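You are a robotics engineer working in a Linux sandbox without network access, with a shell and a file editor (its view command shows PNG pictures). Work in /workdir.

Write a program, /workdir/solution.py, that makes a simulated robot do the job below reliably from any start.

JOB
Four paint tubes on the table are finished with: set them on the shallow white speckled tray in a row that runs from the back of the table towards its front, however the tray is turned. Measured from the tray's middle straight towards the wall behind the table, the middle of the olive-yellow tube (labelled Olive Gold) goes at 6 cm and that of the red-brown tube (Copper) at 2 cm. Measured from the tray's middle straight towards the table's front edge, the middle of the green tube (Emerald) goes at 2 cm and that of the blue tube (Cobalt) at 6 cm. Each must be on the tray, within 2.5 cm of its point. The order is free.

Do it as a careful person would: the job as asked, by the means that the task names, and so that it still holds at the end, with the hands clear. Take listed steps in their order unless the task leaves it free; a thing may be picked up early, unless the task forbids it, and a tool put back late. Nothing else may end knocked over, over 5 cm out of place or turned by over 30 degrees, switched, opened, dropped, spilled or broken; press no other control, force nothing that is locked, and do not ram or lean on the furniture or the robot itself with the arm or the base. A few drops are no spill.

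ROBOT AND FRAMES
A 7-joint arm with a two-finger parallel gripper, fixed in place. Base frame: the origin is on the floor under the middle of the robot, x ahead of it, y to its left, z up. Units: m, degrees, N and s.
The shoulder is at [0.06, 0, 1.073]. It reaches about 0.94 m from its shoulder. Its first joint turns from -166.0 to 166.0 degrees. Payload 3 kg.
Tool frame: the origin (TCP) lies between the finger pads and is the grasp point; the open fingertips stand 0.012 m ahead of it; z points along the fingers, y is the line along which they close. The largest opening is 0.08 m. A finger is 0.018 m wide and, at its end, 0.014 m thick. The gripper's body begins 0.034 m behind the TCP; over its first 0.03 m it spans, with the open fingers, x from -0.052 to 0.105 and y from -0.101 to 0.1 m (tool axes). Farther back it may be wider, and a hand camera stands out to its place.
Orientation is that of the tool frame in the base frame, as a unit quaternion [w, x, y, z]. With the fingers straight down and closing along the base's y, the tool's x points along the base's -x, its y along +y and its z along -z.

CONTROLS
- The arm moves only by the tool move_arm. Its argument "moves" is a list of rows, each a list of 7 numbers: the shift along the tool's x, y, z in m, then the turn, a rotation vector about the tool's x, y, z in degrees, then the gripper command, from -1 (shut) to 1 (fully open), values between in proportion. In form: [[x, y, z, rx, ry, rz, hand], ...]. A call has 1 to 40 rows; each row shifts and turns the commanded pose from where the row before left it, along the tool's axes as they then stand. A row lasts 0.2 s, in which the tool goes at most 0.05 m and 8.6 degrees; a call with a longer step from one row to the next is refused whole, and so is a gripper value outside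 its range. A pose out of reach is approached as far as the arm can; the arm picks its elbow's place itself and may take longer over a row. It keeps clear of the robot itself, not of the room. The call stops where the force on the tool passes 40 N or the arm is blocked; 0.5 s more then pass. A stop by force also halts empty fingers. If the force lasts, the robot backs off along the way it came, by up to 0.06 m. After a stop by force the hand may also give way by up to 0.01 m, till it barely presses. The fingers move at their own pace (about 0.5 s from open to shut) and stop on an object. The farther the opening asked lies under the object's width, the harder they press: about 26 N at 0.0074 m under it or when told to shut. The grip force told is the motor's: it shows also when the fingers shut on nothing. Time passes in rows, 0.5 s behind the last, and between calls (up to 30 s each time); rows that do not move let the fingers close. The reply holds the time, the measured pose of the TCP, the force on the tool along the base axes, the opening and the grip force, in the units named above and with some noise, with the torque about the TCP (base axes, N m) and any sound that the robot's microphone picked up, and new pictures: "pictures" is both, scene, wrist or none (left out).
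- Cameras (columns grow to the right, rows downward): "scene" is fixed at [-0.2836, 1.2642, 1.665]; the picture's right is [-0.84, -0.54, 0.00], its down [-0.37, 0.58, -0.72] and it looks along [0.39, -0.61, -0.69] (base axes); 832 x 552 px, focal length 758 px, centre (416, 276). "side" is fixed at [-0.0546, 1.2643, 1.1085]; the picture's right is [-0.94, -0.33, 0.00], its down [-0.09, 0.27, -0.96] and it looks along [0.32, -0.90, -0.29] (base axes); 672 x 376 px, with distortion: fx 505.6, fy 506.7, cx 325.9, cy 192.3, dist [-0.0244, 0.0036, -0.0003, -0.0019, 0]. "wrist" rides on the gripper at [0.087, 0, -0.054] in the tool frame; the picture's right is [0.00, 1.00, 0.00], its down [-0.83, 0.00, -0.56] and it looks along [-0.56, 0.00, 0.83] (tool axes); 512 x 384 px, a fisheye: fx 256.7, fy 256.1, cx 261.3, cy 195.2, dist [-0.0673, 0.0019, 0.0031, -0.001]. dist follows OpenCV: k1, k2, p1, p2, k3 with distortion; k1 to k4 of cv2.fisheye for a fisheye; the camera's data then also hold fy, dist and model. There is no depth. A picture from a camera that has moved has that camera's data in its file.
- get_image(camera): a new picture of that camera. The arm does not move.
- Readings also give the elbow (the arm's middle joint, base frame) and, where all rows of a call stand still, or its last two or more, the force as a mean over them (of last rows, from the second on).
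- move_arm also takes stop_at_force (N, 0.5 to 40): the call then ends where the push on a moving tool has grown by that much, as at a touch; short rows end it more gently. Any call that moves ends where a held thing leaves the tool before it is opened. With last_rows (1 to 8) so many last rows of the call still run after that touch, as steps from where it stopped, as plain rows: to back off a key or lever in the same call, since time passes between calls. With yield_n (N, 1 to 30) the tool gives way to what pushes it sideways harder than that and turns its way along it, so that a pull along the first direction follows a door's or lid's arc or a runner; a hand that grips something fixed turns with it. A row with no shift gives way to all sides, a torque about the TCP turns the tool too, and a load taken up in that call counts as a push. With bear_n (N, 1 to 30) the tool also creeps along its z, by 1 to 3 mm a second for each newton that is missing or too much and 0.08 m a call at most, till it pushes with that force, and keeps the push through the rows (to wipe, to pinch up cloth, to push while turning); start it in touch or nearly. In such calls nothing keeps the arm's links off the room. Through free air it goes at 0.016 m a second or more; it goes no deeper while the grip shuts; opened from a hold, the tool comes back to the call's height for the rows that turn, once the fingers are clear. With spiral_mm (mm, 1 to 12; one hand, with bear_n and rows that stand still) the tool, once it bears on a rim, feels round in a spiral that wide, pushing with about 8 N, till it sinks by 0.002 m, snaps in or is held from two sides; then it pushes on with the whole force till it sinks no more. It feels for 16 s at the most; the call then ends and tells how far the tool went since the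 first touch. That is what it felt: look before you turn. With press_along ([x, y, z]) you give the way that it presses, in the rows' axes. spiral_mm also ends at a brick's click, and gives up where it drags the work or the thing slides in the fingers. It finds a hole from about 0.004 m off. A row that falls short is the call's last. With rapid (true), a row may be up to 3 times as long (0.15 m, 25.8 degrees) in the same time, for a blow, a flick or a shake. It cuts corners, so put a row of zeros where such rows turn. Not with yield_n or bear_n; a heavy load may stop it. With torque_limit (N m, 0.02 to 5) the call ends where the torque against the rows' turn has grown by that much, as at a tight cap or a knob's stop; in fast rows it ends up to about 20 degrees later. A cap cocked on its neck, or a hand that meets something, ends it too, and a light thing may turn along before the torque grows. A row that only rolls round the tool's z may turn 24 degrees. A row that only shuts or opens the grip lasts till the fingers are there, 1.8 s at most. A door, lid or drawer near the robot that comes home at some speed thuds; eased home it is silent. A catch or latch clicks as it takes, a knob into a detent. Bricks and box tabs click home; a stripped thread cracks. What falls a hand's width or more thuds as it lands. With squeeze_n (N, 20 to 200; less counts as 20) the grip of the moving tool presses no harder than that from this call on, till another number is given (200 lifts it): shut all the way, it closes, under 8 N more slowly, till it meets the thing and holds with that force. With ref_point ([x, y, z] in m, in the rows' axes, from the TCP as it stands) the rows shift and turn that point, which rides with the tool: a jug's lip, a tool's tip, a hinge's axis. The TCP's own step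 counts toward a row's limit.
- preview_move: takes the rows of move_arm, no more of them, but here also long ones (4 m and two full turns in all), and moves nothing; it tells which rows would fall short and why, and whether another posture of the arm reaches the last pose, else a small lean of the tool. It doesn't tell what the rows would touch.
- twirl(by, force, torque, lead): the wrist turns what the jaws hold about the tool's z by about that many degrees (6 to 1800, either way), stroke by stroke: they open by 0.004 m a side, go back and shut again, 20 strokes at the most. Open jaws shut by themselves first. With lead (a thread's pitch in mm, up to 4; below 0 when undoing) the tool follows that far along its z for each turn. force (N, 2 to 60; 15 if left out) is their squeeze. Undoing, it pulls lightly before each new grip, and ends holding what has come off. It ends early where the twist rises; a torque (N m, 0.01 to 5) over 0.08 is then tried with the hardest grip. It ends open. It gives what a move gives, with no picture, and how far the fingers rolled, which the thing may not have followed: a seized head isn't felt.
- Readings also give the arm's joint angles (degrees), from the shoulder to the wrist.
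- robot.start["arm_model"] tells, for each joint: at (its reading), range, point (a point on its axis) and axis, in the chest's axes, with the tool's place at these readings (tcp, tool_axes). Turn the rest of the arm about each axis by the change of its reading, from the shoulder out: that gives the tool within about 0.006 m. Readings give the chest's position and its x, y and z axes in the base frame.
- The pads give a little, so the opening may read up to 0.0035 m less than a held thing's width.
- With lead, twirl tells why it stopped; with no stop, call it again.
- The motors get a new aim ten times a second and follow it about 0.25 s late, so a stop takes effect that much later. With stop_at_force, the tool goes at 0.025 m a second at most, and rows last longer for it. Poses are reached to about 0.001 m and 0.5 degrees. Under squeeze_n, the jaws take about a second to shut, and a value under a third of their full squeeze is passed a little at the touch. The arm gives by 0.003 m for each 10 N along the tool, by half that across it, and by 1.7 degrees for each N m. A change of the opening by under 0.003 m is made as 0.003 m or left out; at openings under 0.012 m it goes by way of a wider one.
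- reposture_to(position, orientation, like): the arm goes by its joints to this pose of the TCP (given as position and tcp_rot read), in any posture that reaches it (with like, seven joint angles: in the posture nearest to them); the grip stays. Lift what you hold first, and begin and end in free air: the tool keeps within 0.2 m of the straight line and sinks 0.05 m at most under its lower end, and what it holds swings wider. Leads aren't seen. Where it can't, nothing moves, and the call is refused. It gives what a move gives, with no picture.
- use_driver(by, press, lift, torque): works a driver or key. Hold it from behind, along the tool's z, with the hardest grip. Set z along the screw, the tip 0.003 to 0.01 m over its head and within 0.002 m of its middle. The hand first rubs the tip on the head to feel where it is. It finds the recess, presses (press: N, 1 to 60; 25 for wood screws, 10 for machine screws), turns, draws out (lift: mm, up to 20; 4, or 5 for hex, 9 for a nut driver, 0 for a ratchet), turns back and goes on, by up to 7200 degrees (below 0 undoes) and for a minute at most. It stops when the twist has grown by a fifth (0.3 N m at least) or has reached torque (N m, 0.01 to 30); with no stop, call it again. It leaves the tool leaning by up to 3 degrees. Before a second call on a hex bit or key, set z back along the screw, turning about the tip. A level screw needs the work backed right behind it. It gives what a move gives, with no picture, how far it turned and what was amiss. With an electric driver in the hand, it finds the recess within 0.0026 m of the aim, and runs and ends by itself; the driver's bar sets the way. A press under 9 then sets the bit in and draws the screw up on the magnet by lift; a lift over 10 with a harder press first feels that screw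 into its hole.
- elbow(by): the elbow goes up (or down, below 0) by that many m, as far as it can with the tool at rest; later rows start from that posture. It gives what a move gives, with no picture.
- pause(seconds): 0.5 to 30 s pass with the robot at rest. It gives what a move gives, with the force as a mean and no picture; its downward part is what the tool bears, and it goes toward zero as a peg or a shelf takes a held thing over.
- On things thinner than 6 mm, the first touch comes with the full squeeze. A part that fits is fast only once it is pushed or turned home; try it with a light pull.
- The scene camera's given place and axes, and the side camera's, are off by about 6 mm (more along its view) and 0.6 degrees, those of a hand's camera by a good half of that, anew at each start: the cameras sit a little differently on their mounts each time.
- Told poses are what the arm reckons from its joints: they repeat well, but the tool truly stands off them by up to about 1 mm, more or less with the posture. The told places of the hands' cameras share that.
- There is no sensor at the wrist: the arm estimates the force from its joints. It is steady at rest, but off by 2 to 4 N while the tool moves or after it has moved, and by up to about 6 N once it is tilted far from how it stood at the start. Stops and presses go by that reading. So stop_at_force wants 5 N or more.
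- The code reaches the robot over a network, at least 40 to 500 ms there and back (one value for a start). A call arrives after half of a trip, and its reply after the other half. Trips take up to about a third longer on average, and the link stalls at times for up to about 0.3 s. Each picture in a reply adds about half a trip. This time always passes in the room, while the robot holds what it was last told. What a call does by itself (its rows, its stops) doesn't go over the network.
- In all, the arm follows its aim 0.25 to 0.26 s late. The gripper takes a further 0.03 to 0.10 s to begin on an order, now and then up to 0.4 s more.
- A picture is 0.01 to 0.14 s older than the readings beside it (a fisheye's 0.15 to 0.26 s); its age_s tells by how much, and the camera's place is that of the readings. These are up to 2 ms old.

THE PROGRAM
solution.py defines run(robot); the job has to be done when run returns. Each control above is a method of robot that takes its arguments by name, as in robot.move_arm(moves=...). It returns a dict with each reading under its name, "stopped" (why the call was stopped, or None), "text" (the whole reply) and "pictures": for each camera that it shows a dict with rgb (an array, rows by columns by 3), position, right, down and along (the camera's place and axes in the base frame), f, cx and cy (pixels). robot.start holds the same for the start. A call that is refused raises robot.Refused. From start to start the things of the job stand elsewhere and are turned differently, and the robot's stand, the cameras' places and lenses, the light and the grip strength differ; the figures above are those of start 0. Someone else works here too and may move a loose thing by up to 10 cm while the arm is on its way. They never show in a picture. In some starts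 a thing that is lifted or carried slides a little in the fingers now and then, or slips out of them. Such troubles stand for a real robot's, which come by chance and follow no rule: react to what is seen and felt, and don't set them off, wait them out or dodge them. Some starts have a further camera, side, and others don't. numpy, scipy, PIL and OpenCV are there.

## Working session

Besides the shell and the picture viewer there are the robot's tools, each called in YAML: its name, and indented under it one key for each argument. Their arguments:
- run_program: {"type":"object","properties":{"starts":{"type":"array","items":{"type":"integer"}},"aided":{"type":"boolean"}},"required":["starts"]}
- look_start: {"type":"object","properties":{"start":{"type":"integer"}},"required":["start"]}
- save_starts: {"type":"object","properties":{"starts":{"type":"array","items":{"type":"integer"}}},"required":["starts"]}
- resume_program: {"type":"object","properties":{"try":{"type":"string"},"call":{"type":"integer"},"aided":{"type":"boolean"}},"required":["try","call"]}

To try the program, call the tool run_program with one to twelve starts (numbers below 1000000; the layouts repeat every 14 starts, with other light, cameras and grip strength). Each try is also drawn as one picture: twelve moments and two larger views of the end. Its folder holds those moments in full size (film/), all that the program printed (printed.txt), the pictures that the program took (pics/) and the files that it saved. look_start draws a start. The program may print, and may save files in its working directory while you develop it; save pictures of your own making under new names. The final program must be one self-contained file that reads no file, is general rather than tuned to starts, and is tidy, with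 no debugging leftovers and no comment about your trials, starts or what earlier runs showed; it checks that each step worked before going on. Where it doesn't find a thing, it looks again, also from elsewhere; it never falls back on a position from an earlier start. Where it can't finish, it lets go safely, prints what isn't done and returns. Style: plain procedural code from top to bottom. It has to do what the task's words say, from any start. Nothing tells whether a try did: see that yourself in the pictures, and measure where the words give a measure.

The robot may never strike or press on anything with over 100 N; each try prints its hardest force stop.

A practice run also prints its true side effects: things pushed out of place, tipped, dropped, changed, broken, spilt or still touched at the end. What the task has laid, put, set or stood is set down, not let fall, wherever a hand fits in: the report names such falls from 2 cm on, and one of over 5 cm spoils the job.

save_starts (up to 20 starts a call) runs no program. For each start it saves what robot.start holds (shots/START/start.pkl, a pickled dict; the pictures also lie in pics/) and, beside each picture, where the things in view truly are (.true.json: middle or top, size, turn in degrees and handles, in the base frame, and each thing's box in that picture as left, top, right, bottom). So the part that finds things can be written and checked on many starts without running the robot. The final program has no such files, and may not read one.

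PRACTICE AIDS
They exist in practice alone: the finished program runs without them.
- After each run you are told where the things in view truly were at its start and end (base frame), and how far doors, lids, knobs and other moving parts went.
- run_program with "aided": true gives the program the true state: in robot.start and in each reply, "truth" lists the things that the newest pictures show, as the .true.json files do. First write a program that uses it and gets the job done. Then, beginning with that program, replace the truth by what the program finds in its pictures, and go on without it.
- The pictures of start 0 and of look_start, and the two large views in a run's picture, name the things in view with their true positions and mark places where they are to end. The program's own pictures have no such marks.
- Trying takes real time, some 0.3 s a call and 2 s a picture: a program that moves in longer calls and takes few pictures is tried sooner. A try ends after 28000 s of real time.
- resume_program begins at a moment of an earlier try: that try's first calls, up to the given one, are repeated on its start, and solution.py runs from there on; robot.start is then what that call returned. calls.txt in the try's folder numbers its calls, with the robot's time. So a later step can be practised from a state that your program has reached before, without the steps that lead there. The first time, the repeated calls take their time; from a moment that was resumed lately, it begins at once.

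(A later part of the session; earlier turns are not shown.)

run_program:
  starts: [0,2,3,4,5,8,9,13]
  aided: true

```text
start 0: the program ran to its end; ended at 265 s after 113 calls; force stops 0; side effects: none; picture: runs/011_start0/film.png
truly, at the start (base frame, m): paint tube middle [0.011, 0.71, 0.767], turned 90.0 degrees; wipes tub lid middle [0.261, 0.633, 0.765], turned 0.0 degrees; paint tube middle [0.392, 0.703, 0.767], turned 93.0 degrees; paint tube middle [0.011, 0.61, 0.767], turned 90.0 degrees; paint tube middle [0.392, 0.606, 0.767], turned 94.0 degrees; tube cap middle [0.354, 0.603, 0.772], turned 94.0 degrees; tube cap middle [0.354, 0.701, 0.772], turned 93.0 degrees; tube cap middle [-0.027, 0.61, 0.772], turned 90.0 degrees
truly, at the end (base frame, m): paint tube middle [0.262, 0.697, 0.777], turned 89.0 degrees; wipes tub lid middle [0.261, 0.633, 0.765], turned 0.0 degrees; paint tube middle [0.262, 0.654, 0.777], turned 89.0 degrees; paint tube middle [0.261, 0.612, 0.777], turned 88.0 degrees; paint tube middle [0.258, 0.568, 0.777], turned 90.0 degrees; tube cap middle [0.224, 0.654, 0.782], turned 89.0 degrees; tube cap middle [0.222, 0.613, 0.782], turned 88.0 degrees; tube cap middle [0.223, 0.697, 0.782], turned 89.0 degrees; tube cap middle [0.22, 0.568, 0.782], turned 90.0 degrees; mixing flap middle [0.431, 1.009, 0.773], turned to 184.0 degrees (shut 0.0, open 184.0)
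truly, parts that move: mixing flap turns from 0 (shut) to 184 (open) degrees: 184 at the start, 184 to 184 on the way, 184 at the end; paper tin lid turns from 0 (shut) to 150 (open) degrees: -0 at the start, -0 to -0 on the way, -0 at the end
CASE pair
prelude ends 88.3 [([0.011, 0.71, 0.767], 90.0), ([0.392, 0.703, 0.767], 93.0), ([0.259, 0.594, 0.777], 86.0), ([0.256, 0.572, 0.777], 79.0)]
survey True shift [ 0.0059 -0.0025] front [ 0.3    0.508 89.729] ['olive-yellow', 'red-brown', 'green']
  bring green [-0.021 -0.   ] t=114
  PUSH
The green tube did not get to its goal in this attempt.
  bring green [-0.021 -0.   ] t=146
  bring blue [-0.064  0.   ] t=175
  bring red-brown [0.021 0.   ] t=203
  bring olive-yellow [ 0.064 -0.   ] t=237
Done: all four tubes lie in their places on the tray.

start 2: the program ran to its end; ended at 364 s after 190 calls; force stops 0; side effects: none; picture: runs/011_start2/film.png
truly, at the start (base frame, m): paint tube middle [0.061, 0.66, 0.767], turned 90.0 degrees; wipes tub lid middle [0.262, 0.581, 0.765], turned 0.0 degrees; paint tube middle [0.442, 0.653, 0.767], turned 93.0 degrees; paint tube middle [0.061, 0.56, 0.767], turned 90.0 degrees; paint tube middle [0.442, 0.556, 0.767], turned 94.0 degrees; tube cap middle [0.023, 0.56, 0.772], turned 90.0 degrees; tube cap middle [0.404, 0.553, 0.772], turned 94.0 degrees; tube cap middle [0.023, 0.66, 0.772], turned 90.0 degrees; tube cap middle [0.404, 0.651, 0.772], turned 93.0 degrees
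truly, at the end (base frame, m): paint tube middle [0.262, 0.648, 0.777], turned 90.0 degrees; wipes tub lid middle [0.265, 0.582, 0.765], turned 0.0 degrees; paint tube middle [0.263, 0.605, 0.777], turned 90.0 degrees; paint tube middle [0.263, 0.561, 0.777], turned 91.0 degrees; paint tube middle [0.26, 0.518, 0.777], turned 89.0 degrees; tube cap middle [0.224, 0.604, 0.782], turned 90.0 degrees; tube cap middle [0.225, 0.56, 0.782], turned 91.0 degrees; tube cap middle [0.224, 0.648, 0.782], turned 90.0 degrees; tube cap middle [0.222, 0.518, 0.782], turned 89.0 degrees
truly, parts that move: mixing flap turns from 0 (shut) to 184 (open) degrees: 184 at the start, 184 to 184 on the way, 184 at the end; paper tin lid turns from 0 (shut) to 150 (open) degrees: -0 at the start, -0 to -0 on the way, -0 at the end
CASE cross
  stop t=62.6 [0.2532, 0.5951, 0.8009] 0.0216 [-1.0, -0.5, 1.6] stopped in row 15: the force on the tool
  stop t=64.0 [0.2535, 0.5953, 0.801] 0.0216 [-0.6, -1.0, 0.2] stopped in row 3: the force on the tool 
  stop t=79.2 [0.0555, 0.5621, 0.815] 0.0 [0.4, -0.3, -0.2] stopped in row 3: the held thing left th
prelude ends 112.8 [([0.273, 0.574, 0.778], 123.0), ([0.442, 0.653, 0.767], 93.0), ([0.259, 0.698, 0.767], 91.0), ([0.257, 0.607, 0.777], 93.0)]
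survey True shift [ 0.0064 -0.0005] front [ 0.283  0.463 90.013] ['red-brown', 'green', 'olive-yellow']
  hover blue True [  0.263   0.609 181.5  ] moved 0.003 (array([5.8, 1.9]), np.float64(1.5))
  bring blue [-0.064  0.   ] t=135
  bring olive-yellow [ 0.064 -0.   ] t=160
  bring green [-0.021  0.   ] t=184
  stop t=190.3 [0.2444, 0.6989, 0.7825] 0.0408 [-0.4, -0.7, 1.8] stopped in row 22: the force on the tool
The green tube did not get to its goal in this attempt.
  bring green [-0.021  0.   ] t=202
  stop t=208.3 [0.2458, 0.6999, 0.7822] 0.041 [-0.5, -0.4, 1.2] stopped in row 22: the force on the tool
The green tube did not get to its goal in this attempt.
  bring green [-0.021  0.   ] t=219
  stop t=226.3 [0.2475, 0.7017, 0.7825] 0.041 [-0.3, 0.1, 2.3] stopped in row 23: the force on the tool
The green tube did not get to its goal in this attempt.
  bring green [-0.021  0.   ] t=238
  stop t=244.4 [0.2507, 0.7069, 0.7824] 0.0412 [-0.6, -0.4, 2.8] stopped in row 22: the force on the tool
The green tube did not get to its goal in this attempt.
  bring red-brown [ 0.021 -0.   ] t=259
  stop t=268.4 [0.4356, 0.6532, 0.8149] 0.0 [-0.3, -0.1, 0.3] stopped in row 3: the held thing left th
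The red-brown tube did not get to its goal in this attempt.
  bring red-brown [ 0.021 -0.   ] t=279
  bring green [-0.021  0.   ] t=305
  stop t=312.1 [0.2514, 0.7089, 0.7823] 0.0408 [-2.0, -0.2, 0.8] stopped in row 22: the force on the tool
The green tube did not get to its goal in this attempt.
  bring green [-0.021  0.   ] t=323
  stop t=329.3 [0.2539, 0.7105, 0.7825] 0.0416 [-1.2, -0.8, 2.1] stopped in row 22: the force on the tool
The green tube did not get to its goal in this attempt.
  bring green [-0.021  0.   ] t=341
Done: all four tubes lie in their places on the tray.

start 3: the program ran to its end; ended at 278 s after 148 calls; force stops 0; side effects: wipes tub/cap was pushed out of place; picture: runs/011_start3/film.png
truly, at the start (base frame, m): paint tube middle [0.011, 0.66, 0.767], turned 90.0 degrees; wipes tub lid middle [0.238, 0.58, 0.765], turned 0.0 degrees; paint tube middle [0.392, 0.653, 0.767], turned 93.0 degrees; paint tube middle [0.011, 0.56, 0.767], turned 90.0 degrees; paint tube middle [0.392, 0.556, 0.767], turned 94.0 degrees; tube cap middle [-0.027, 0.56, 0.772], turned 90.0 degrees; tube cap middle [-0.027, 0.66, 0.772], turned 90.0 degrees; steel ruler middle [-0.19, 0.76, 0.761], turned 2.0 degrees; pencil middle [-0.17, 0.805, 0.763], turned -3.0 degrees; eraser middle [-0.32, 0.815, 0.766], turned 25.0 degrees
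truly, at the end (base frame, m): paint tube middle [0.247, 0.623, 0.777], turned 90.0 degrees; wipes tub lid middle [0.246, 0.566, 0.765], turned 86.0 degrees; paint tube middle [0.244, 0.579, 0.777], turned 82.0 degrees; paint tube middle [0.245, 0.545, 0.777], turned 87.0 degrees; paint tube middle [0.251, 0.507, 0.777], turned 91.0 degrees; tube cap middle [0.206, 0.584, 0.782], turned 82.0 degrees; tube cap middle [0.207, 0.547, 0.782], turned 87.0 degrees; tube cap middle [0.209, 0.623, 0.782], turned 90.0 degrees; tube cap middle [0.212, 0.506, 0.782], turned 91.0 degrees
truly, parts that move: mixing flap turns from 0 (shut) to 184 (open) degrees: 184 at the start, 184 to 184 on the way, 184 at the end
CASE turn90
turned tray [  0.246   0.59  173.   ]
prelude ends 143.0 [([0.011, 0.66, 0.767], 90.0), ([0.392, 0.653, 0.767], 95.0), ([0.011, 0.56, 0.767], 90.0), ([0.404, 0.557, 0.767], 69.0)]
survey True shift [ 0.0005 -0.0031] front [ 0.309  0.46  89.833] ['red-brown', 'olive-yellow', 'green', 'blue']
  hover blue True [  0.397   0.56  159.   ] moved 0.006 (array([-7.1,  0.5]), np.float64(0.0))
  bring blue [-0.055  0.   ] t=166
  bring green [-0.018 -0.   ] t=196
  bring red-brown [0.018 0.   ] t=224
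  bring olive-yellow [ 0.055 -0.   ] t=254
Done: all four tubes lie in their places on the tray.

start 4: the program ran to its end; ended at 211 s after 112 calls; force stops 0; side effects: none; picture: runs/011_start4/film.png
truly, at the start (base frame, m): paint tube middle [0.011, 0.66, 0.767], turned 90.0 degrees; wipes tub lid middle [0.138, 0.647, 0.766], turned 0.0 degrees; paint tube middle [0.392, 0.653, 0.767], turned 93.0 degrees; paint tube middle [0.011, 0.56, 0.767], turned 90.0 degrees; paint tube middle [0.392, 0.556, 0.767], turned 94.0 degrees; tube cap middle [0.354, 0.553, 0.772], turned 94.0 degrees; tube cap middle [0.354, 0.651, 0.772], turned 93.0 degrees
truly, at the end (base frame, m): paint tube middle [0.139, 0.709, 0.778], turned 90.0 degrees; wipes tub lid middle [0.138, 0.647, 0.766], turned 0.0 degrees; paint tube middle [0.141, 0.666, 0.778], turned 90.0 degrees; paint tube middle [0.138, 0.623, 0.778], turned 91.0 degrees; paint tube middle [0.139, 0.582, 0.777], turned -89.0 degrees; tube cap middle [0.102, 0.666, 0.783], turned 90.0 degrees; tube cap middle [0.1, 0.622, 0.783], turned 91.0 degrees; tube cap middle [0.1, 0.709, 0.783], turned 90.0 degrees; tube cap middle [0.101, 0.582, 0.782], turned -89.0 degrees; steel ruler middle [-0.19, 0.76, 0.761], turned 2.0 degrees; half pan middle [0.177, 0.994, 0.769], turned 10.0 degrees; pencil middle [-0.17, 0.805, 0.763], turned -3.0 degrees; half pan middle [0.196, 1.0, 0.768], turned -2.0 degrees; clear plastic bag middle [0.182, 1.02, 0.77]; half pan middle [0.187, 1.02, 0.769], turned 0.0 degrees; watercolour paper sheet middle [-0.15, 0.895, 0.76], its own corners [[-0.238, 0.829, 0.76], [-0.058, 0.836, 0.76], [-0.062, 0.961, 0.76], [-0.242, 0.954, 0.76]], 100% lying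 open
truly, parts that move: mixing flap turns from 0 (shut) to 184 (open) degrees: 184 at the start, 184 to 184 on the way, 184 at the end; paper tin lid turns from 0 (shut) to 150 (open) degrees: -0 at the start, -0 to -0 on the way, -0 at the end
CASE blind
prelude ends 3.8 [([0.011, 0.66, 0.767], 90.0), ([0.392, 0.653, 0.767], 93.0), ([0.011, 0.56, 0.767], 90.0), ([0.392, 0.556, 0.767], 94.0)]
survey True shift [0.0047 0.0022] front [ 0.139  0.459 89.737] []
  bring blue [-0.065 -0.   ] t=59
  stop t=70.5 [0.2441, 0.5765, 0.8157] 0.0 [-0.6, -0.5, -1.2] stopped in row 8: the held thing left th
The blue tube did not get to its goal in this attempt.
  hover blue True [  0.306   0.546 181.5  ] moved 0.060 (array([-2. , -1.2]), np.float64(-179.5))
  bring blue [-0.065 -0.   ] t=80
  bring green [-0.022 -0.   ] t=110
  stop t=119.7 [0.0008, 0.5581, 0.8148] 0.0 [-0.6, -0.4, 0.2] stopped in row 3: the held thing left th
The green tube did not get to its goal in this attempt.
  bring green [-0.022 -0.   ] t=130
  bring red-brown [0.022 0.   ] t=159
  bring olive-yellow [0.065 0.   ] t=187
  stop t=205.2 [0.1264, 0.7101, 0.7873] 0.0208 [-0.7, 0.4, -0.2] stopped in row 18: the force on the tool
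Done: all four tubes lie in their places on the tray.

start 5: the program ran to its end; ended at 182 s after 94 calls; force stops 0; side effects: none; picture: runs/011_start5/film.png
truly, at the start (base frame, m): paint tube middle [0.011, 0.71, 0.767], turned 90.0 degrees; wipes tub lid middle [0.143, 0.712, 0.766], turned 0.0 degrees; paint tube middle [0.392, 0.703, 0.767], turned 93.0 degrees; paint tube middle [0.011, 0.61, 0.767], turned 90.0 degrees; paint tube middle [0.392, 0.606, 0.767], turned 94.0 degrees; tube cap middle [-0.027, 0.61, 0.772], turned 90.0 degrees; tube cap middle [-0.027, 0.71, 0.772], turned 90.0 degrees
truly, at the end (base frame, m): paint tube middle [0.145, 0.775, 0.778], turned 90.0 degrees; wipes tub lid middle [0.143, 0.712, 0.766], turned 0.0 degrees; paint tube middle [0.144, 0.732, 0.778], turned 89.0 degrees; paint tube middle [0.142, 0.688, 0.778], turned 90.0 degrees; paint tube middle [0.142, 0.647, 0.777], turned 89.0 degrees; tube cap middle [0.106, 0.733, 0.783], turned 89.0 degrees; tube cap middle [0.104, 0.688, 0.783], turned 90.0 degrees; tube cap middle [0.106, 0.775, 0.783], turned 90.0 degrees; tube cap middle [0.103, 0.647, 0.782], turned 89.0 degrees; half pan middle [0.177, 1.044, 0.769], turned 10.0 degrees; half pan middle [0.196, 1.05, 0.768], turned -2.0 degrees; steel ruler middle [-0.19, 0.81, 0.761], turned 2.0 degrees; pencil middle [-0.17, 0.855, 0.763], turned -3.0 degrees; clear plastic bag middle [0.182, 1.07, 0.77]; half pan middle [0.166, 1.087, 0.769], turned 30.0 degrees; watercolour paper sheet middle [-0.15, 0.945, 0.76], its own corners [[-0.238, 0.879, 0.76], [-0.058, 0.886, 0.76], [-0.062, 1.011, 0.76], [-0.242, 1.004, 0.76]], 100% lying open
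truly, parts that move: mixing flap turns from 0 (shut) to 184 (open) degrees: 184 at the start, 184 to 184 on the way, 184 at the end; paper tin lid turns from 0 (shut) to 150 (open) degrees: -0 at the start, -0 to -0 on the way, -0 at the end
CASE fake
prelude ends 2.9 [([0.011, 0.71, 0.767], 90.0), ([0.392, 0.703, 0.767], 93.0), ([0.011, 0.61, 0.767], 90.0), ([0.392, 0.606, 0.767], 94.0)]
survey True shift [-0.0017 -0.002 ] front [ 0.144  0.51  88.901] ['olive-yellow', 'green', 'red-brown', 'blue']
  hover blue False [  0.483   0.614 184.5  ] moved 0.000 (array([91.4,  1.2]), np.float64(-0.5))
  bring blue [-0.065 -0.   ] t=34
  stop t=40.5 [0.384, 0.578, 0.7898] 0.042 [-0.5, 1.4, 2.4] stopped in row 19: the force on the tool
  pick 1 False 0.0041
The blue tube did not get to its goal in this attempt.
  bring blue [-0.065 -0.   ] t=53
  pick 2 True 0.0199
  hover green True [1.1000e-02 6.0900e-01 1.7925e+02] moved 0.101 (array([ 0.1, -1.1]), np.float64(0.8))
  bring green [-0.021 -0.   ] t=83
  pick 3 False 0.0041
The green tube did not get to its goal in this attempt.
  bring green [-0.021 -0.   ] t=101
  pick 4 True 0.0202
  bring red-brown [0.021 0.   ] t=131
  pick 5 True 0.0211
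  bring olive-yellow [0.065 0.   ] t=159
  pick 6 True 0.0211
Done: all four tubes lie in their places on the tray.

start 8: the program ran to its end; ended at 249 s after 113 calls; force stops 0; side effects: none; picture: runs/011_start8/film.png
truly, at the start (base frame, m): paint tube middle [0.404, 0.459, 0.767], turned 45.0 degrees; wipes tub lid middle [0.501, 0.196, 0.765], turned -45.0 degrees; paint tube middle [0.668, 0.185, 0.767], turned 48.0 degrees; paint tube middle [0.333, 0.388, 0.767], turned 45.0 degrees; paint tube middle [0.6, 0.116, 0.767], turned 50.0 degrees; tube cap middle [0.571, 0.141, 0.772], turned 50.0 degrees; tube cap middle [0.64, 0.21, 0.772], turned 48.0 degrees
truly, at the end (base frame, m): paint tube middle [0.547, 0.24, 0.777], turned 44.0 degrees; wipes tub lid middle [0.501, 0.196, 0.765], turned -45.0 degrees; paint tube middle [0.516, 0.21, 0.777], turned 44.0 degrees; paint tube middle [0.485, 0.181, 0.777], turned 45.0 degrees; paint tube middle [0.453, 0.151, 0.777], turned 45.0 degrees; tube cap middle [0.489, 0.238, 0.782], turned 44.0 degrees; tube cap middle [0.458, 0.208, 0.782], turned 45.0 degrees; tube cap middle [0.52, 0.268, 0.782], turned 44.0 degrees; tube cap middle [0.426, 0.179, 0.782], turned 45.0 degrees
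truly, parts that move: mixing flap turns from 0 (shut) to 184 (open) degrees: 184 at the start, 184 to 184 on the way, 184 at the end; paper tin lid turns from 0 (shut) to 150 (open) degrees: -0 at the start, -0 to -0 on the way, -0 at the end
CASE hidden
  stop t=38.5 [0.2464, 0.5125, 0.7744] 0.0213 [-1.6, 0.7, -1.3] stopped in row 28: the force on the tool
  stop t=66.0 [0.8544, 0.0893, 0.7741] 0.0213 [-0.2, 3.5, 0.5] stopped in row 29: the force on the tool
prelude ends 74.5 [([0.404, 0.459, 0.767], 45.0), ([0.668, 0.185, 0.767], 48.0), ([0.256, 0.517, 0.767], 114.0), ([0.854, 0.079, 0.767], -6.0)]
survey True shift [ 0.0002 -0.0009] front [ 0.455  0.123 44.514] []
  bring blue [-0.065  0.   ] t=108
  bring green [-0.022 -0.   ] t=167
  bring red-brown [0.022 0.   ] t=197
  bring olive-yellow [ 0.065 -0.   ] t=224
Done: all four tubes lie in their places on the tray.

start 9: the program ran to its end; ended at 323 s after 142 calls; force stops 0; side effects: none; picture: runs/011_start9/film.png
truly, at the start (base frame, m): paint tube middle [0.061, 0.71, 0.767], turned 90.0 degrees; wipes tub lid middle [0.197, 0.675, 0.765], turned 0.0 degrees; paint tube middle [0.442, 0.703, 0.767], turned 93.0 degrees; paint tube middle [0.061, 0.61, 0.767], turned 90.0 degrees; paint tube middle [0.442, 0.606, 0.767], turned 94.0 degrees; tube cap middle [0.404, 0.603, 0.772], turned 94.0 degrees; tube cap middle [0.404, 0.701, 0.772], turned 93.0 degrees
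truly, at the end (base frame, m): paint tube middle [0.198, 0.739, 0.777], turned 90.0 degrees; wipes tub lid middle [0.197, 0.675, 0.765], turned 0.0 degrees; paint tube middle [0.196, 0.696, 0.777], turned 89.0 degrees; paint tube middle [0.195, 0.651, 0.777], turned 89.0 degrees; paint tube middle [0.196, 0.61, 0.777], turned 92.0 degrees; tube cap middle [0.158, 0.697, 0.782], turned 89.0 degrees; tube cap middle [0.157, 0.652, 0.782], turned 89.0 degrees; tube cap middle [0.16, 0.739, 0.782], turned 90.0 degrees; tube cap middle [0.157, 0.609, 0.782], turned 92.0 degrees; steel ruler middle [-0.14, 0.81, 0.761], turned 2.0 degrees; pencil middle [-0.12, 0.855, 0.763], turned -3.0 degrees; half pan middle [0.227, 1.044, 0.769], turned 10.0 degrees; half pan middle [0.246, 1.05, 0.768], turned -2.0 degrees; clear plastic bag middle [0.232, 1.07, 0.77]; half pan middle [0.237, 1.07, 0.769], turned 0.0 degrees; watercolour paper sheet middle [-0.1, 0.945, 0.76], its own corners [[-0.188, 0.879, 0.76], [-0.008, 0.886, 0.76], [-0.012, 1.011, 0.76], [-0.192, 1.004, 0.76]], 100% lying open
truly, parts that move: mixing flap turns from 0 (shut) to 184 (open) degrees: 184 at the start, 184 to 184 on the way, 184 at the end; paper tin lid turns from 0 (shut) to 150 (open) degrees: -0 at the start, -0 to -0 on the way, -0 at the end
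CASE triple
prelude ends 112.6 [([0.061, 0.71, 0.767], 90.0), ([0.19, 0.656, 0.777], 85.0), ([0.196, 0.632, 0.777], 78.0), ([0.193, 0.61, 0.777], 71.0)]
survey True shift [ 0.0028 -0.0017] front [ 0.227  0.507 89.822] ['olive-yellow', 'red-brown']
  bring red-brown [ 0.022 -0.   ] t=138
  PUSH
The red-brown tube did not get to its goal in this attempt.
  bring red-brown [ 0.022 -0.   ] t=169
  bring olive-yellow [ 0.065 -0.   ] t=199
  bring green [-0.021  0.   ] t=228
  PUSH
The green tube did not get to its goal in this attempt.
  bring green [-0.021  0.   ] t=257
  bring blue [-0.065  0.   ] t=283
  stop t=288.7 [0.1829, 0.6076, 0.7951] 0.0296 [0.0, -0.2, -3.3] stopped in row 14: the force on the tool
The blue tube did not get to its goal in this attempt.
  bring blue [-0.065  0.   ] t=300
Done: all four tubes lie in their places on the tray.

start 13: the program ran to its end; ended at 232 s after 91 calls; force stops 0; side effects: none; picture: runs/011_start13/film.png
truly, at the start (base frame, m): paint tube middle [0.061, 0.66, 0.767], turned 90.0 degrees; wipes tub lid middle [0.25, 0.576, 0.765], turned 0.0 degrees; paint tube middle [0.442, 0.653, 0.767], turned 93.0 degrees; paint tube middle [0.061, 0.56, 0.767], turned 90.0 degrees; paint tube middle [0.442, 0.556, 0.767], turned 94.0 degrees; tube cap middle [0.023, 0.56, 0.772], turned 90.0 degrees; tube cap middle [0.023, 0.66, 0.772], turned 90.0 degrees; tube cap middle [0.404, 0.553, 0.772], turned 94.0 degrees
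truly, at the end (base frame, m): paint tube middle [0.256, 0.642, 0.777], turned 90.0 degrees; wipes tub lid middle [0.25, 0.576, 0.765], turned 0.0 degrees; paint tube middle [0.254, 0.599, 0.777], turned 90.0 degrees; paint tube middle [0.255, 0.554, 0.777], turned 90.0 degrees; paint tube middle [0.248, 0.512, 0.777], turned 90.0 degrees; tube cap middle [0.217, 0.554, 0.782], turned 90.0 degrees; tube cap middle [0.215, 0.599, 0.782], turned 90.0 degrees; tube cap middle [0.217, 0.642, 0.782], turned 90.0 degrees; tube cap middle [0.209, 0.512, 0.782], turned 90.0 degrees
truly, parts that move: paper tin lid turns from 0 (shut) to 150 (open) degrees: -0 at the start, -0 to -0 on the way, -0 at the end; mixing flap turns from 0 (shut) to 184 (open) degrees: 184 at the start, 184 to 184 on the way, 184 at the end
CASE tablepair
prelude ends 40.9 [([0.041, 0.59, 0.767], 24.0), ([0.442, 0.653, 0.767], 93.0), ([0.056, 0.545, 0.768], 96.0), ([0.442, 0.556, 0.767], 94.0)]
survey True shift [0.001  0.0006] front [ 0.282  0.46  89.618] ['blue', 'red-brown', 'olive-yellow', 'green']
  bring blue [-0.064 -0.   ] t=69
  bring green [-0.021 -0.   ] t=101
  PUSH
The green tube did not get to its goal in this attempt.
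  bring green [-0.021 -0.   ] t=134
  bring red-brown [0.021 0.   ] t=169
  bring olive-yellow [0.064 0.   ] t=203
Done: all four tubes lie in their places on the tray.
```

```bash
cd /workdir && cat dev/build.sh && wc -l dev/part1.py dev/part2.py && cat dev/part1.py
```

```text
cd /workdir/dev
cat part1.py part2.py > final.py
if [ "$1" = debug ]; then cat final.py debug.py $2 > ../solution.py; else cp final.py ../solution.py; fi
  307 dev/part1.py
  399 dev/part2.py
  706 total
"""Set four paint tubes on the speckled tray, in a row from the back of the table to its front.

The scene camera tells roughly where things are; the hand camera measures them.
Lengths are in metres and angles in degrees, in the base frame unless said otherwise.
A pose on the table is an array [x, y, heading]; a tube heads towards its cap.
"""
import cv2
import numpy as np
from scipy.spatial.transform import Rotation

# Where each tube's middle belongs, measured from the tray's middle towards the wall.
POINTS = {"blue": -0.06, "green": -0.02, "red-brown": 0.02, "olive-yellow": 0.06}
# Each tube's paint: lowest hue, highest hue and least saturation.
PAINTS = {"olive-yellow": (46, 66, 0.38), "red-brown": (0, 24, 0.30),
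          "green": (120, 178, 0.22), "blue": (210, 246, 0.30)}

TABLE_HEIGHT = 0.76
TRAY_HEIGHT = 0.010
TRAY_HALF = np.array([0.1005, 0.0685])
TRAY_CORNER = 0.022
TUBE_AXIS_HEIGHT = 0.007    # of a lying tube, at its middle
TUBE_SLOPE = 0.12           # its axis rises towards the cap
SHOULDER = np.array([0.06, 0.0])

SEARCH_HEIGHT = 1.05        # of the TCP, to look round
VIEW_HEIGHT = 0.95          # of the TCP, to measure the tray
HOVER_HEIGHT = 0.86         # of the TCP, to measure a tube
CARRY_HEIGHT = 0.815        # of the TCP, with a tube that just clears the others
GRIP_HEIGHT = 0.0145        # of the TCP, over what the tube lies on
UPRIGHT_REACH = 0.785       # from the shoulder, with the fingers straight down
ROLL_RANGE = (-190, 105)    # of the last joint, with some to spare
TOLERANCE = 0.016           # a tube that is farther from its point is set down again
MOST_ATTEMPTS = 12          # for each tube


# ---------------------------------------------------------------- plane geometry

def unit(angle):
    return np.array([np.cos(np.radians(angle)), np.sin(np.radians(angle))])


def bearing(vector):
    return np.degrees(np.arctan2(vector[1], vector[0]))


def wrap(angle, period=360):
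    return (angle + period / 2) % period - period / 2


def distance(pose, other):
    return np.linalg.norm(pose[:2] - other[:2])


def axes(heading):
    return np.array([unit(heading), unit(heading + 90)])


def to_base(pose, points):
    """Points given along and across a pose's heading, in the base frame."""
    return pose[:2] + np.asarray(points) @ axes(pose[2])


def to_local(pose, points):
    return (np.asarray(points) - pose[:2]) @ axes(pose[2]).T


def shifted(pose, offset):
    return np.append(to_base(pose, offset), pose[2])


def square_grid(half, step):
    line = np.arange(-round(half / step), round(half / step) + 1) * step
    return np.dstack(np.meshgrid(line, line))


def outside_tray(tray, points):
    """Distance of points from the tray's outline, below zero on the tray."""
    beyond = np.abs(to_local(tray, points)) - (TRAY_HALF - TRAY_CORNER)
    return (np.linalg.norm(np.maximum(beyond, 0), axis=-1)
            + np.minimum(beyond.max(axis=-1), 0) - TRAY_CORNER)


def support_height(tray, point):
    return TABLE_HEIGHT + (TRAY_HEIGHT if outside_tray(tray, point) < 0 else 0)


def within_reach(points):
    return np.abs(np.linalg.norm(points - SHOULDER, axis=-1) - 0.58) < 0.33


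def on_table(tray, front, points):
    return within_reach(points) & ((to_local(front, points)[..., 0] > 0) | (outside_tray(tray, points) < 0))


def tube_half_width(along):
    return np.interp(along, [-0.039, 0.026, 0.034], [0.0135, 0.0095, 0.0075])


def outside_tube(tube, points):
    """Distance of points from a tube's outline, below zero on the tube."""
    along, across = to_local(tube, points).T
    return np.maximum(np.abs(along - 0.003) - 0.042, np.abs(across) - tube_half_width(along))


# ---------------------------------------------------------------- pictures

def sample(picture, image, points, height):
    """The image's values where the picture shows these points, and whether it shows them."""
    heights = np.broadcast_to(height, points.shape[:-1])[..., None]
    rays = np.concatenate([points, heights], axis=-1) - picture["position"]
    x, y, z = (rays @ picture[axis] for axis in ("right", "down", "along"))
    if picture.get("model") == "fisheye":
        radius = np.hypot(x, y) + 1e-9
        angle = np.arctan2(radius, z)
        scale = angle * np.polyval([*picture["dist"][::-1], 1], angle ** 2) / radius
        shown = (angle < 1.02) & (y < 0.23 * z)  # inside the lens and short of the fingers
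    else:
        scale = 1 / np.maximum(z, 0.05)
        shown = z > 0.05
    column = picture["cx"] + picture["f"] * x * scale
    row = picture["cy"] + picture.get("fy", picture["f"]) * y * scale
    shown &= (column > 1) & (row > 1) & (column < image.shape[1] - 2) & (row < image.shape[0] - 2)
    values = cv2.remap(image, column.astype(np.float32), row.astype(np.float32), cv2.INTER_LINEAR)
    values[~shown] = 0
    return values, shown


def prepare(picture, shift=(0, 0)):
    """The picture with its camera shifted, and with maps of the colours that matter."""
    picture = dict(picture, position=picture["position"] + np.append(shift, 0))
    along = picture["along"]
    middle = picture["position"] + along * (TABLE_HEIGHT - picture["position"][2]) / along[2]
    rgb = picture["rgb"].astype(np.float32)

    # Table, tray and paper are grey or white and give the colour cast; the floor is redder.
    patch, _ = sample(picture, rgb, middle[:2] + square_grid(0.25, 0.005), TABLE_HEIGHT)
    colours = patch[(patch.max(axis=2) < 250) & (patch.min(axis=2) > 20)]
    if len(colours) > 50:
        blueness = np.log(colours[:, 2] / colours[:, 0])
        greys = colours[np.abs(blueness - np.percentile(blueness, 65, method="nearest")) < 0.12]
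        rgb /= np.median(greys / greys.mean(axis=1, keepdims=True), axis=0)
    hue, saturation, value = cv2.split(cv2.cvtColor(rgb / 255, cv2.COLOR_RGB2HSV))

    def band(lowest, highest, least):
        inside = (highest - lowest) / 2 - np.abs(wrap(hue - (lowest + highest) / 2))
        return (np.clip(inside / 4 + 0.5, 0, 1) * np.clip((saturation - least) / 0.1 + 0.5, 0, 1)
                * (value > 0.06)).astype(np.float32)

    picture["paints"] = np.dstack([band(*paint) for paint in PAINTS.values()])
    picture["tube"] = np.dstack([np.maximum(band(0, 178, 0.2), band(*PAINTS["blue"])),
                                 band(28, 43, 0.42)])  # paint and label; cap
    picture["wood"] = band(8, 42, 0.22)
    picture["white"] = np.log(cv2.GaussianBlur(rgb.min(axis=2), (0, 0), 0.7) + 30)
    return picture


def peaks(scores, grid, headings, count, apart):
    """The best poses in a stack of score maps (one map for each heading), well apart."""
    best, found = scores.max(axis=0), []
    while len(found) < count and best.max() > 0:
        row, column = np.unravel_index(best.argmax(), best.shape)
        found.append(np.append(grid[row, column], headings[scores[:, row, column].argmax()]))
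        best[np.linalg.norm(grid - grid[row, column], axis=2) < apart] = 0
    return found


# ---------------------------------------------------------------- the tray and the table

def tray_outline():
    """Points round the tray and their outward normals, in the tray's own frame."""
    half = TRAY_HALF - TRAY_CORNER
    corners = half * np.array([[1, 1], [-1, 1], [-1, -1], [1, -1]])
    inner, normals = [], []
    for index, corner in enumerate(corners):
        side = corners[(index + 1) % 4] - corner
        for angle in (15, 35, 55, 75):
            inner.append(corner)
            normals.append(unit(90 * index + angle))
        for part in np.linspace(0, 1, round(np.linalg.norm(side) / 0.006)):
            inner.append(corner + part * side)
            normals.append(unit(90 * index + 90))
    return np.array(inner) + TRAY_CORNER * np.array(normals), np.array(normals)


def fit_tray(picture, tray):
    """Fit the outline to the white edge nearby; gives the pose and the shares that fit and show."""
    outline, normals = tray_outline()
    levers = np.column_stack([normals, outline[:, 0] * normals[:, 1] - outline[:, 1] * normals[:, 0]])
    for span in (14, 10, 7, 7):
        # The camera sees the foot of the sides that face it, and the top of the others.
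        facing = ((to_local(tray, picture["position"][:2]) - outline) * normals).sum(axis=1) > 0
        heights = TABLE_HEIGHT + np.where(facing, 0.001, 0.007)[:, None]
        offsets = np.arange(-span - 3, span + 4) * 0.001
        across = to_base(tray, outline[:, None] + offsets[:, None] * normals[:, None])
        white, shown = sample(picture, picture["white"], across, heights)
        steps = cv2.filter2D(white, -1, np.array([[1, 1, 1, 0, -1, -1, -1]]) / 3)[:, 3:-3]
        errors = offsets[3:-3][steps.argmax(axis=1)]
        shown = shown.all(axis=1)
        edge = shown & (steps.max(axis=1) > 0.08)
        change = np.zeros(3)
        for _ in range(6):
            weighted = levers.T * edge / (1 + ((errors - levers @ change) / 0.004) ** 2)
            change = np.linalg.solve(weighted @ levers + np.diag([0.1, 0.1, 0.001]), weighted @ errors)
        tray = np.append(to_base(tray, change[:2]), tray[2] + np.degrees(change[2]))
    fits = edge & (np.abs(errors - levers @ change) < 0.005)
    return tray, fits.mean(), shown.mean()


def find_tray(picture, middle, half):
    """The tray's pose within a square round middle, or None."""
    grid = middle + square_grid(half, 0.005)
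    white, shown = sample(picture, picture["white"], grid, TABLE_HEIGHT + 0.004)
    slopes = np.array(np.gradient(cv2.GaussianBlur(white, (0, 0), 0.8)))
    slopes *= cv2.erode(shown.astype(np.uint8), np.ones((5, 5))) / (np.hypot(*slopes) + 0.04)
    headings, scores = np.arange(0, 180, 6), []
    for heading in headings:
        outside = outside_tray(np.array([0, 0, heading]), square_grid(0.13, 0.005))
        kernels = np.array(np.gradient(-outside)) * (np.abs(outside) < 0.005)
        scores.append(sum(cv2.filter2D(slope, -1, kernel) for slope, kernel in zip(slopes, kernels)))
    found, best = None, 0.65
    for pose in peaks(np.array(scores) * within_reach(grid), grid, headings, 6, 0.04):
        tray, share, _ = fit_tray(picture, pose)
        if share > best:
            found, best = tray, share
    return found


def find_front_edge(pictures, tray):
    """The long straight border between floor and table that runs between robot and tray.

    Gives a pose on it that heads towards the wall, or None.
    """
    grid = tray[:2] + square_grid(0.45, 0.003)
    points, inward = [], []
    for picture in pictures:
        wood, shown = sample(picture, picture["wood"], grid, TABLE_HEIGHT)
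        wood = cv2.GaussianBlur(wood, (0, 0), 1.5)
        slope = np.dstack(np.gradient(wood)[::-1])
        steep = np.linalg.norm(slope, axis=2)
        shown &= outside_tray(tray, grid) > 0  # the tray may stand out over the edge
        border = (steep > 0.12) & (cv2.erode(shown.astype(np.uint8), np.ones((11, 11))) > 0)
        points.extend(grid[border])
        inward.extend(-slope[border] / steep[border, None])
    points, inward = np.reshape(points, (-1, 2)), np.reshape(inward, (-1, 2))
    best, back = np.zeros(len(points), bool), None
    for angle in range(360):
        depth = points @ unit(angle)
        usable = (inward @ unit(angle) > 0.95) & (depth > 0.15) & (depth < tray[:2] @ unit(angle))
        if usable.sum() > best.sum():
            counts = np.convolve(np.bincount((depth[usable] / 0.004).astype(int)), [1, 1, 1], "same")
            on_line = usable & (np.abs(depth - (counts.argmax() + 0.5) * 0.004) < 0.008)
            if on_line.sum() > best.sum():
                best, back = on_line, angle
    if best.sum() < 150 or np.ptp(points[best] @ unit(back + 90)) < 0.2:
        return None
    line = cv2.fitLine(points[best].astype(np.float32), cv2.DIST_HUBER, 0.002, 1e-4, 1e-4).ravel()
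    return np.append(line[2:], back + wrap(bearing(line[:2]) + 90 - back, 180))


# ---------------------------------------------------------------- the tubes

def tube_template(points):
    """Weights for the 'tube' maps at points of a tube's frame: plus on it, minus round it."""
    along, across = points[..., 0], np.abs(points[..., 1])
    off_body = np.maximum(across - tube_half_width(along), -0.034 - along)
    off_cap = np.maximum(across - 0.0075, along - 0.0445)
    layers = []
    for off, part, weight in ((off_body, along < 0.025, 1.0), (off_cap, along > 0.032, 0.5)):
        on, around = part & (off < 0), part & (off >= 0) & (off < 0.006)
        layers.append(weight * (on / on.sum() - around / around.sum()))
    return np.stack(layers, axis=-1)


def fit_tube(picture, tube, tray):
    """Fit the template nearby; gives the pose, its score and each paint's share of the body."""
    points = square_grid(0.052, 0.0016).reshape(-1, 2)
    weights = tube_template(points)
    points, weights = points[weights.any(axis=1)], weights[weights.any(axis=1)]
    for step in (0.004, 0.002, 0.001, 0.0005):
        heights = support_height(tray, tube[:2]) + TUBE_AXIS_HEIGHT + TUBE_SLOPE * points[:, 0]
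        trials = [np.append(place, tube[2] + turn * step * 1500)
                  for place in to_base(tube, square_grid(2 * step, step).reshape(-1, 2))
                  for turn in range(-2, 3)]
        places = np.array([to_base(trial, points) for trial in trials])
        scores = (sample(picture, picture["tube"], places, heights)[0] * weights).sum(axis=(1, 2))
        tube = trials[scores.argmax()]
    paints, shown = sample(picture, picture["paints"], to_base(tube, points)[None], heights)
    whole = shown[0, weights.sum(axis=1) > 0].mean() > 0.95
    return tube, scores.max() * whole, paints[0, weights[:, 0] > 0].mean(axis=0)


def find_tubes(picture, middle, half, tray, front):
    """The poses, by name, of the tubes seen on the table within a square round middle."""
    grid = middle + square_grid(half, 0.003)
    maps, _ = sample(picture, picture["tube"], grid, TABLE_HEIGHT + 0.013)
    headings, scores = np.arange(0, 360, 12), []
    for heading in headings:
        kernel = tube_template(to_local(np.array([0, 0, heading]), square_grid(0.054, 0.003)))
        scores.append(sum(cv2.filter2D(maps[..., layer], -1, kernel[..., layer]) for layer in (0, 1)))
    found, best = {}, dict.fromkeys(PAINTS, 0.7)
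    for pose in peaks(np.array(scores) * on_table(tray, front, grid) - 0.35, grid, headings, 14, 0.015):
        tube, score, shares = fit_tube(picture, pose, tray)
        name = list(PAINTS)[shares.argmax()]
        one_paint = shares.max() > max(0.08, 0.6 * shares.sum())
        if score > best[name] and one_paint and on_table(tray, front, tube[:2]):
            found[name], best[name] = tube, score
    return found
```

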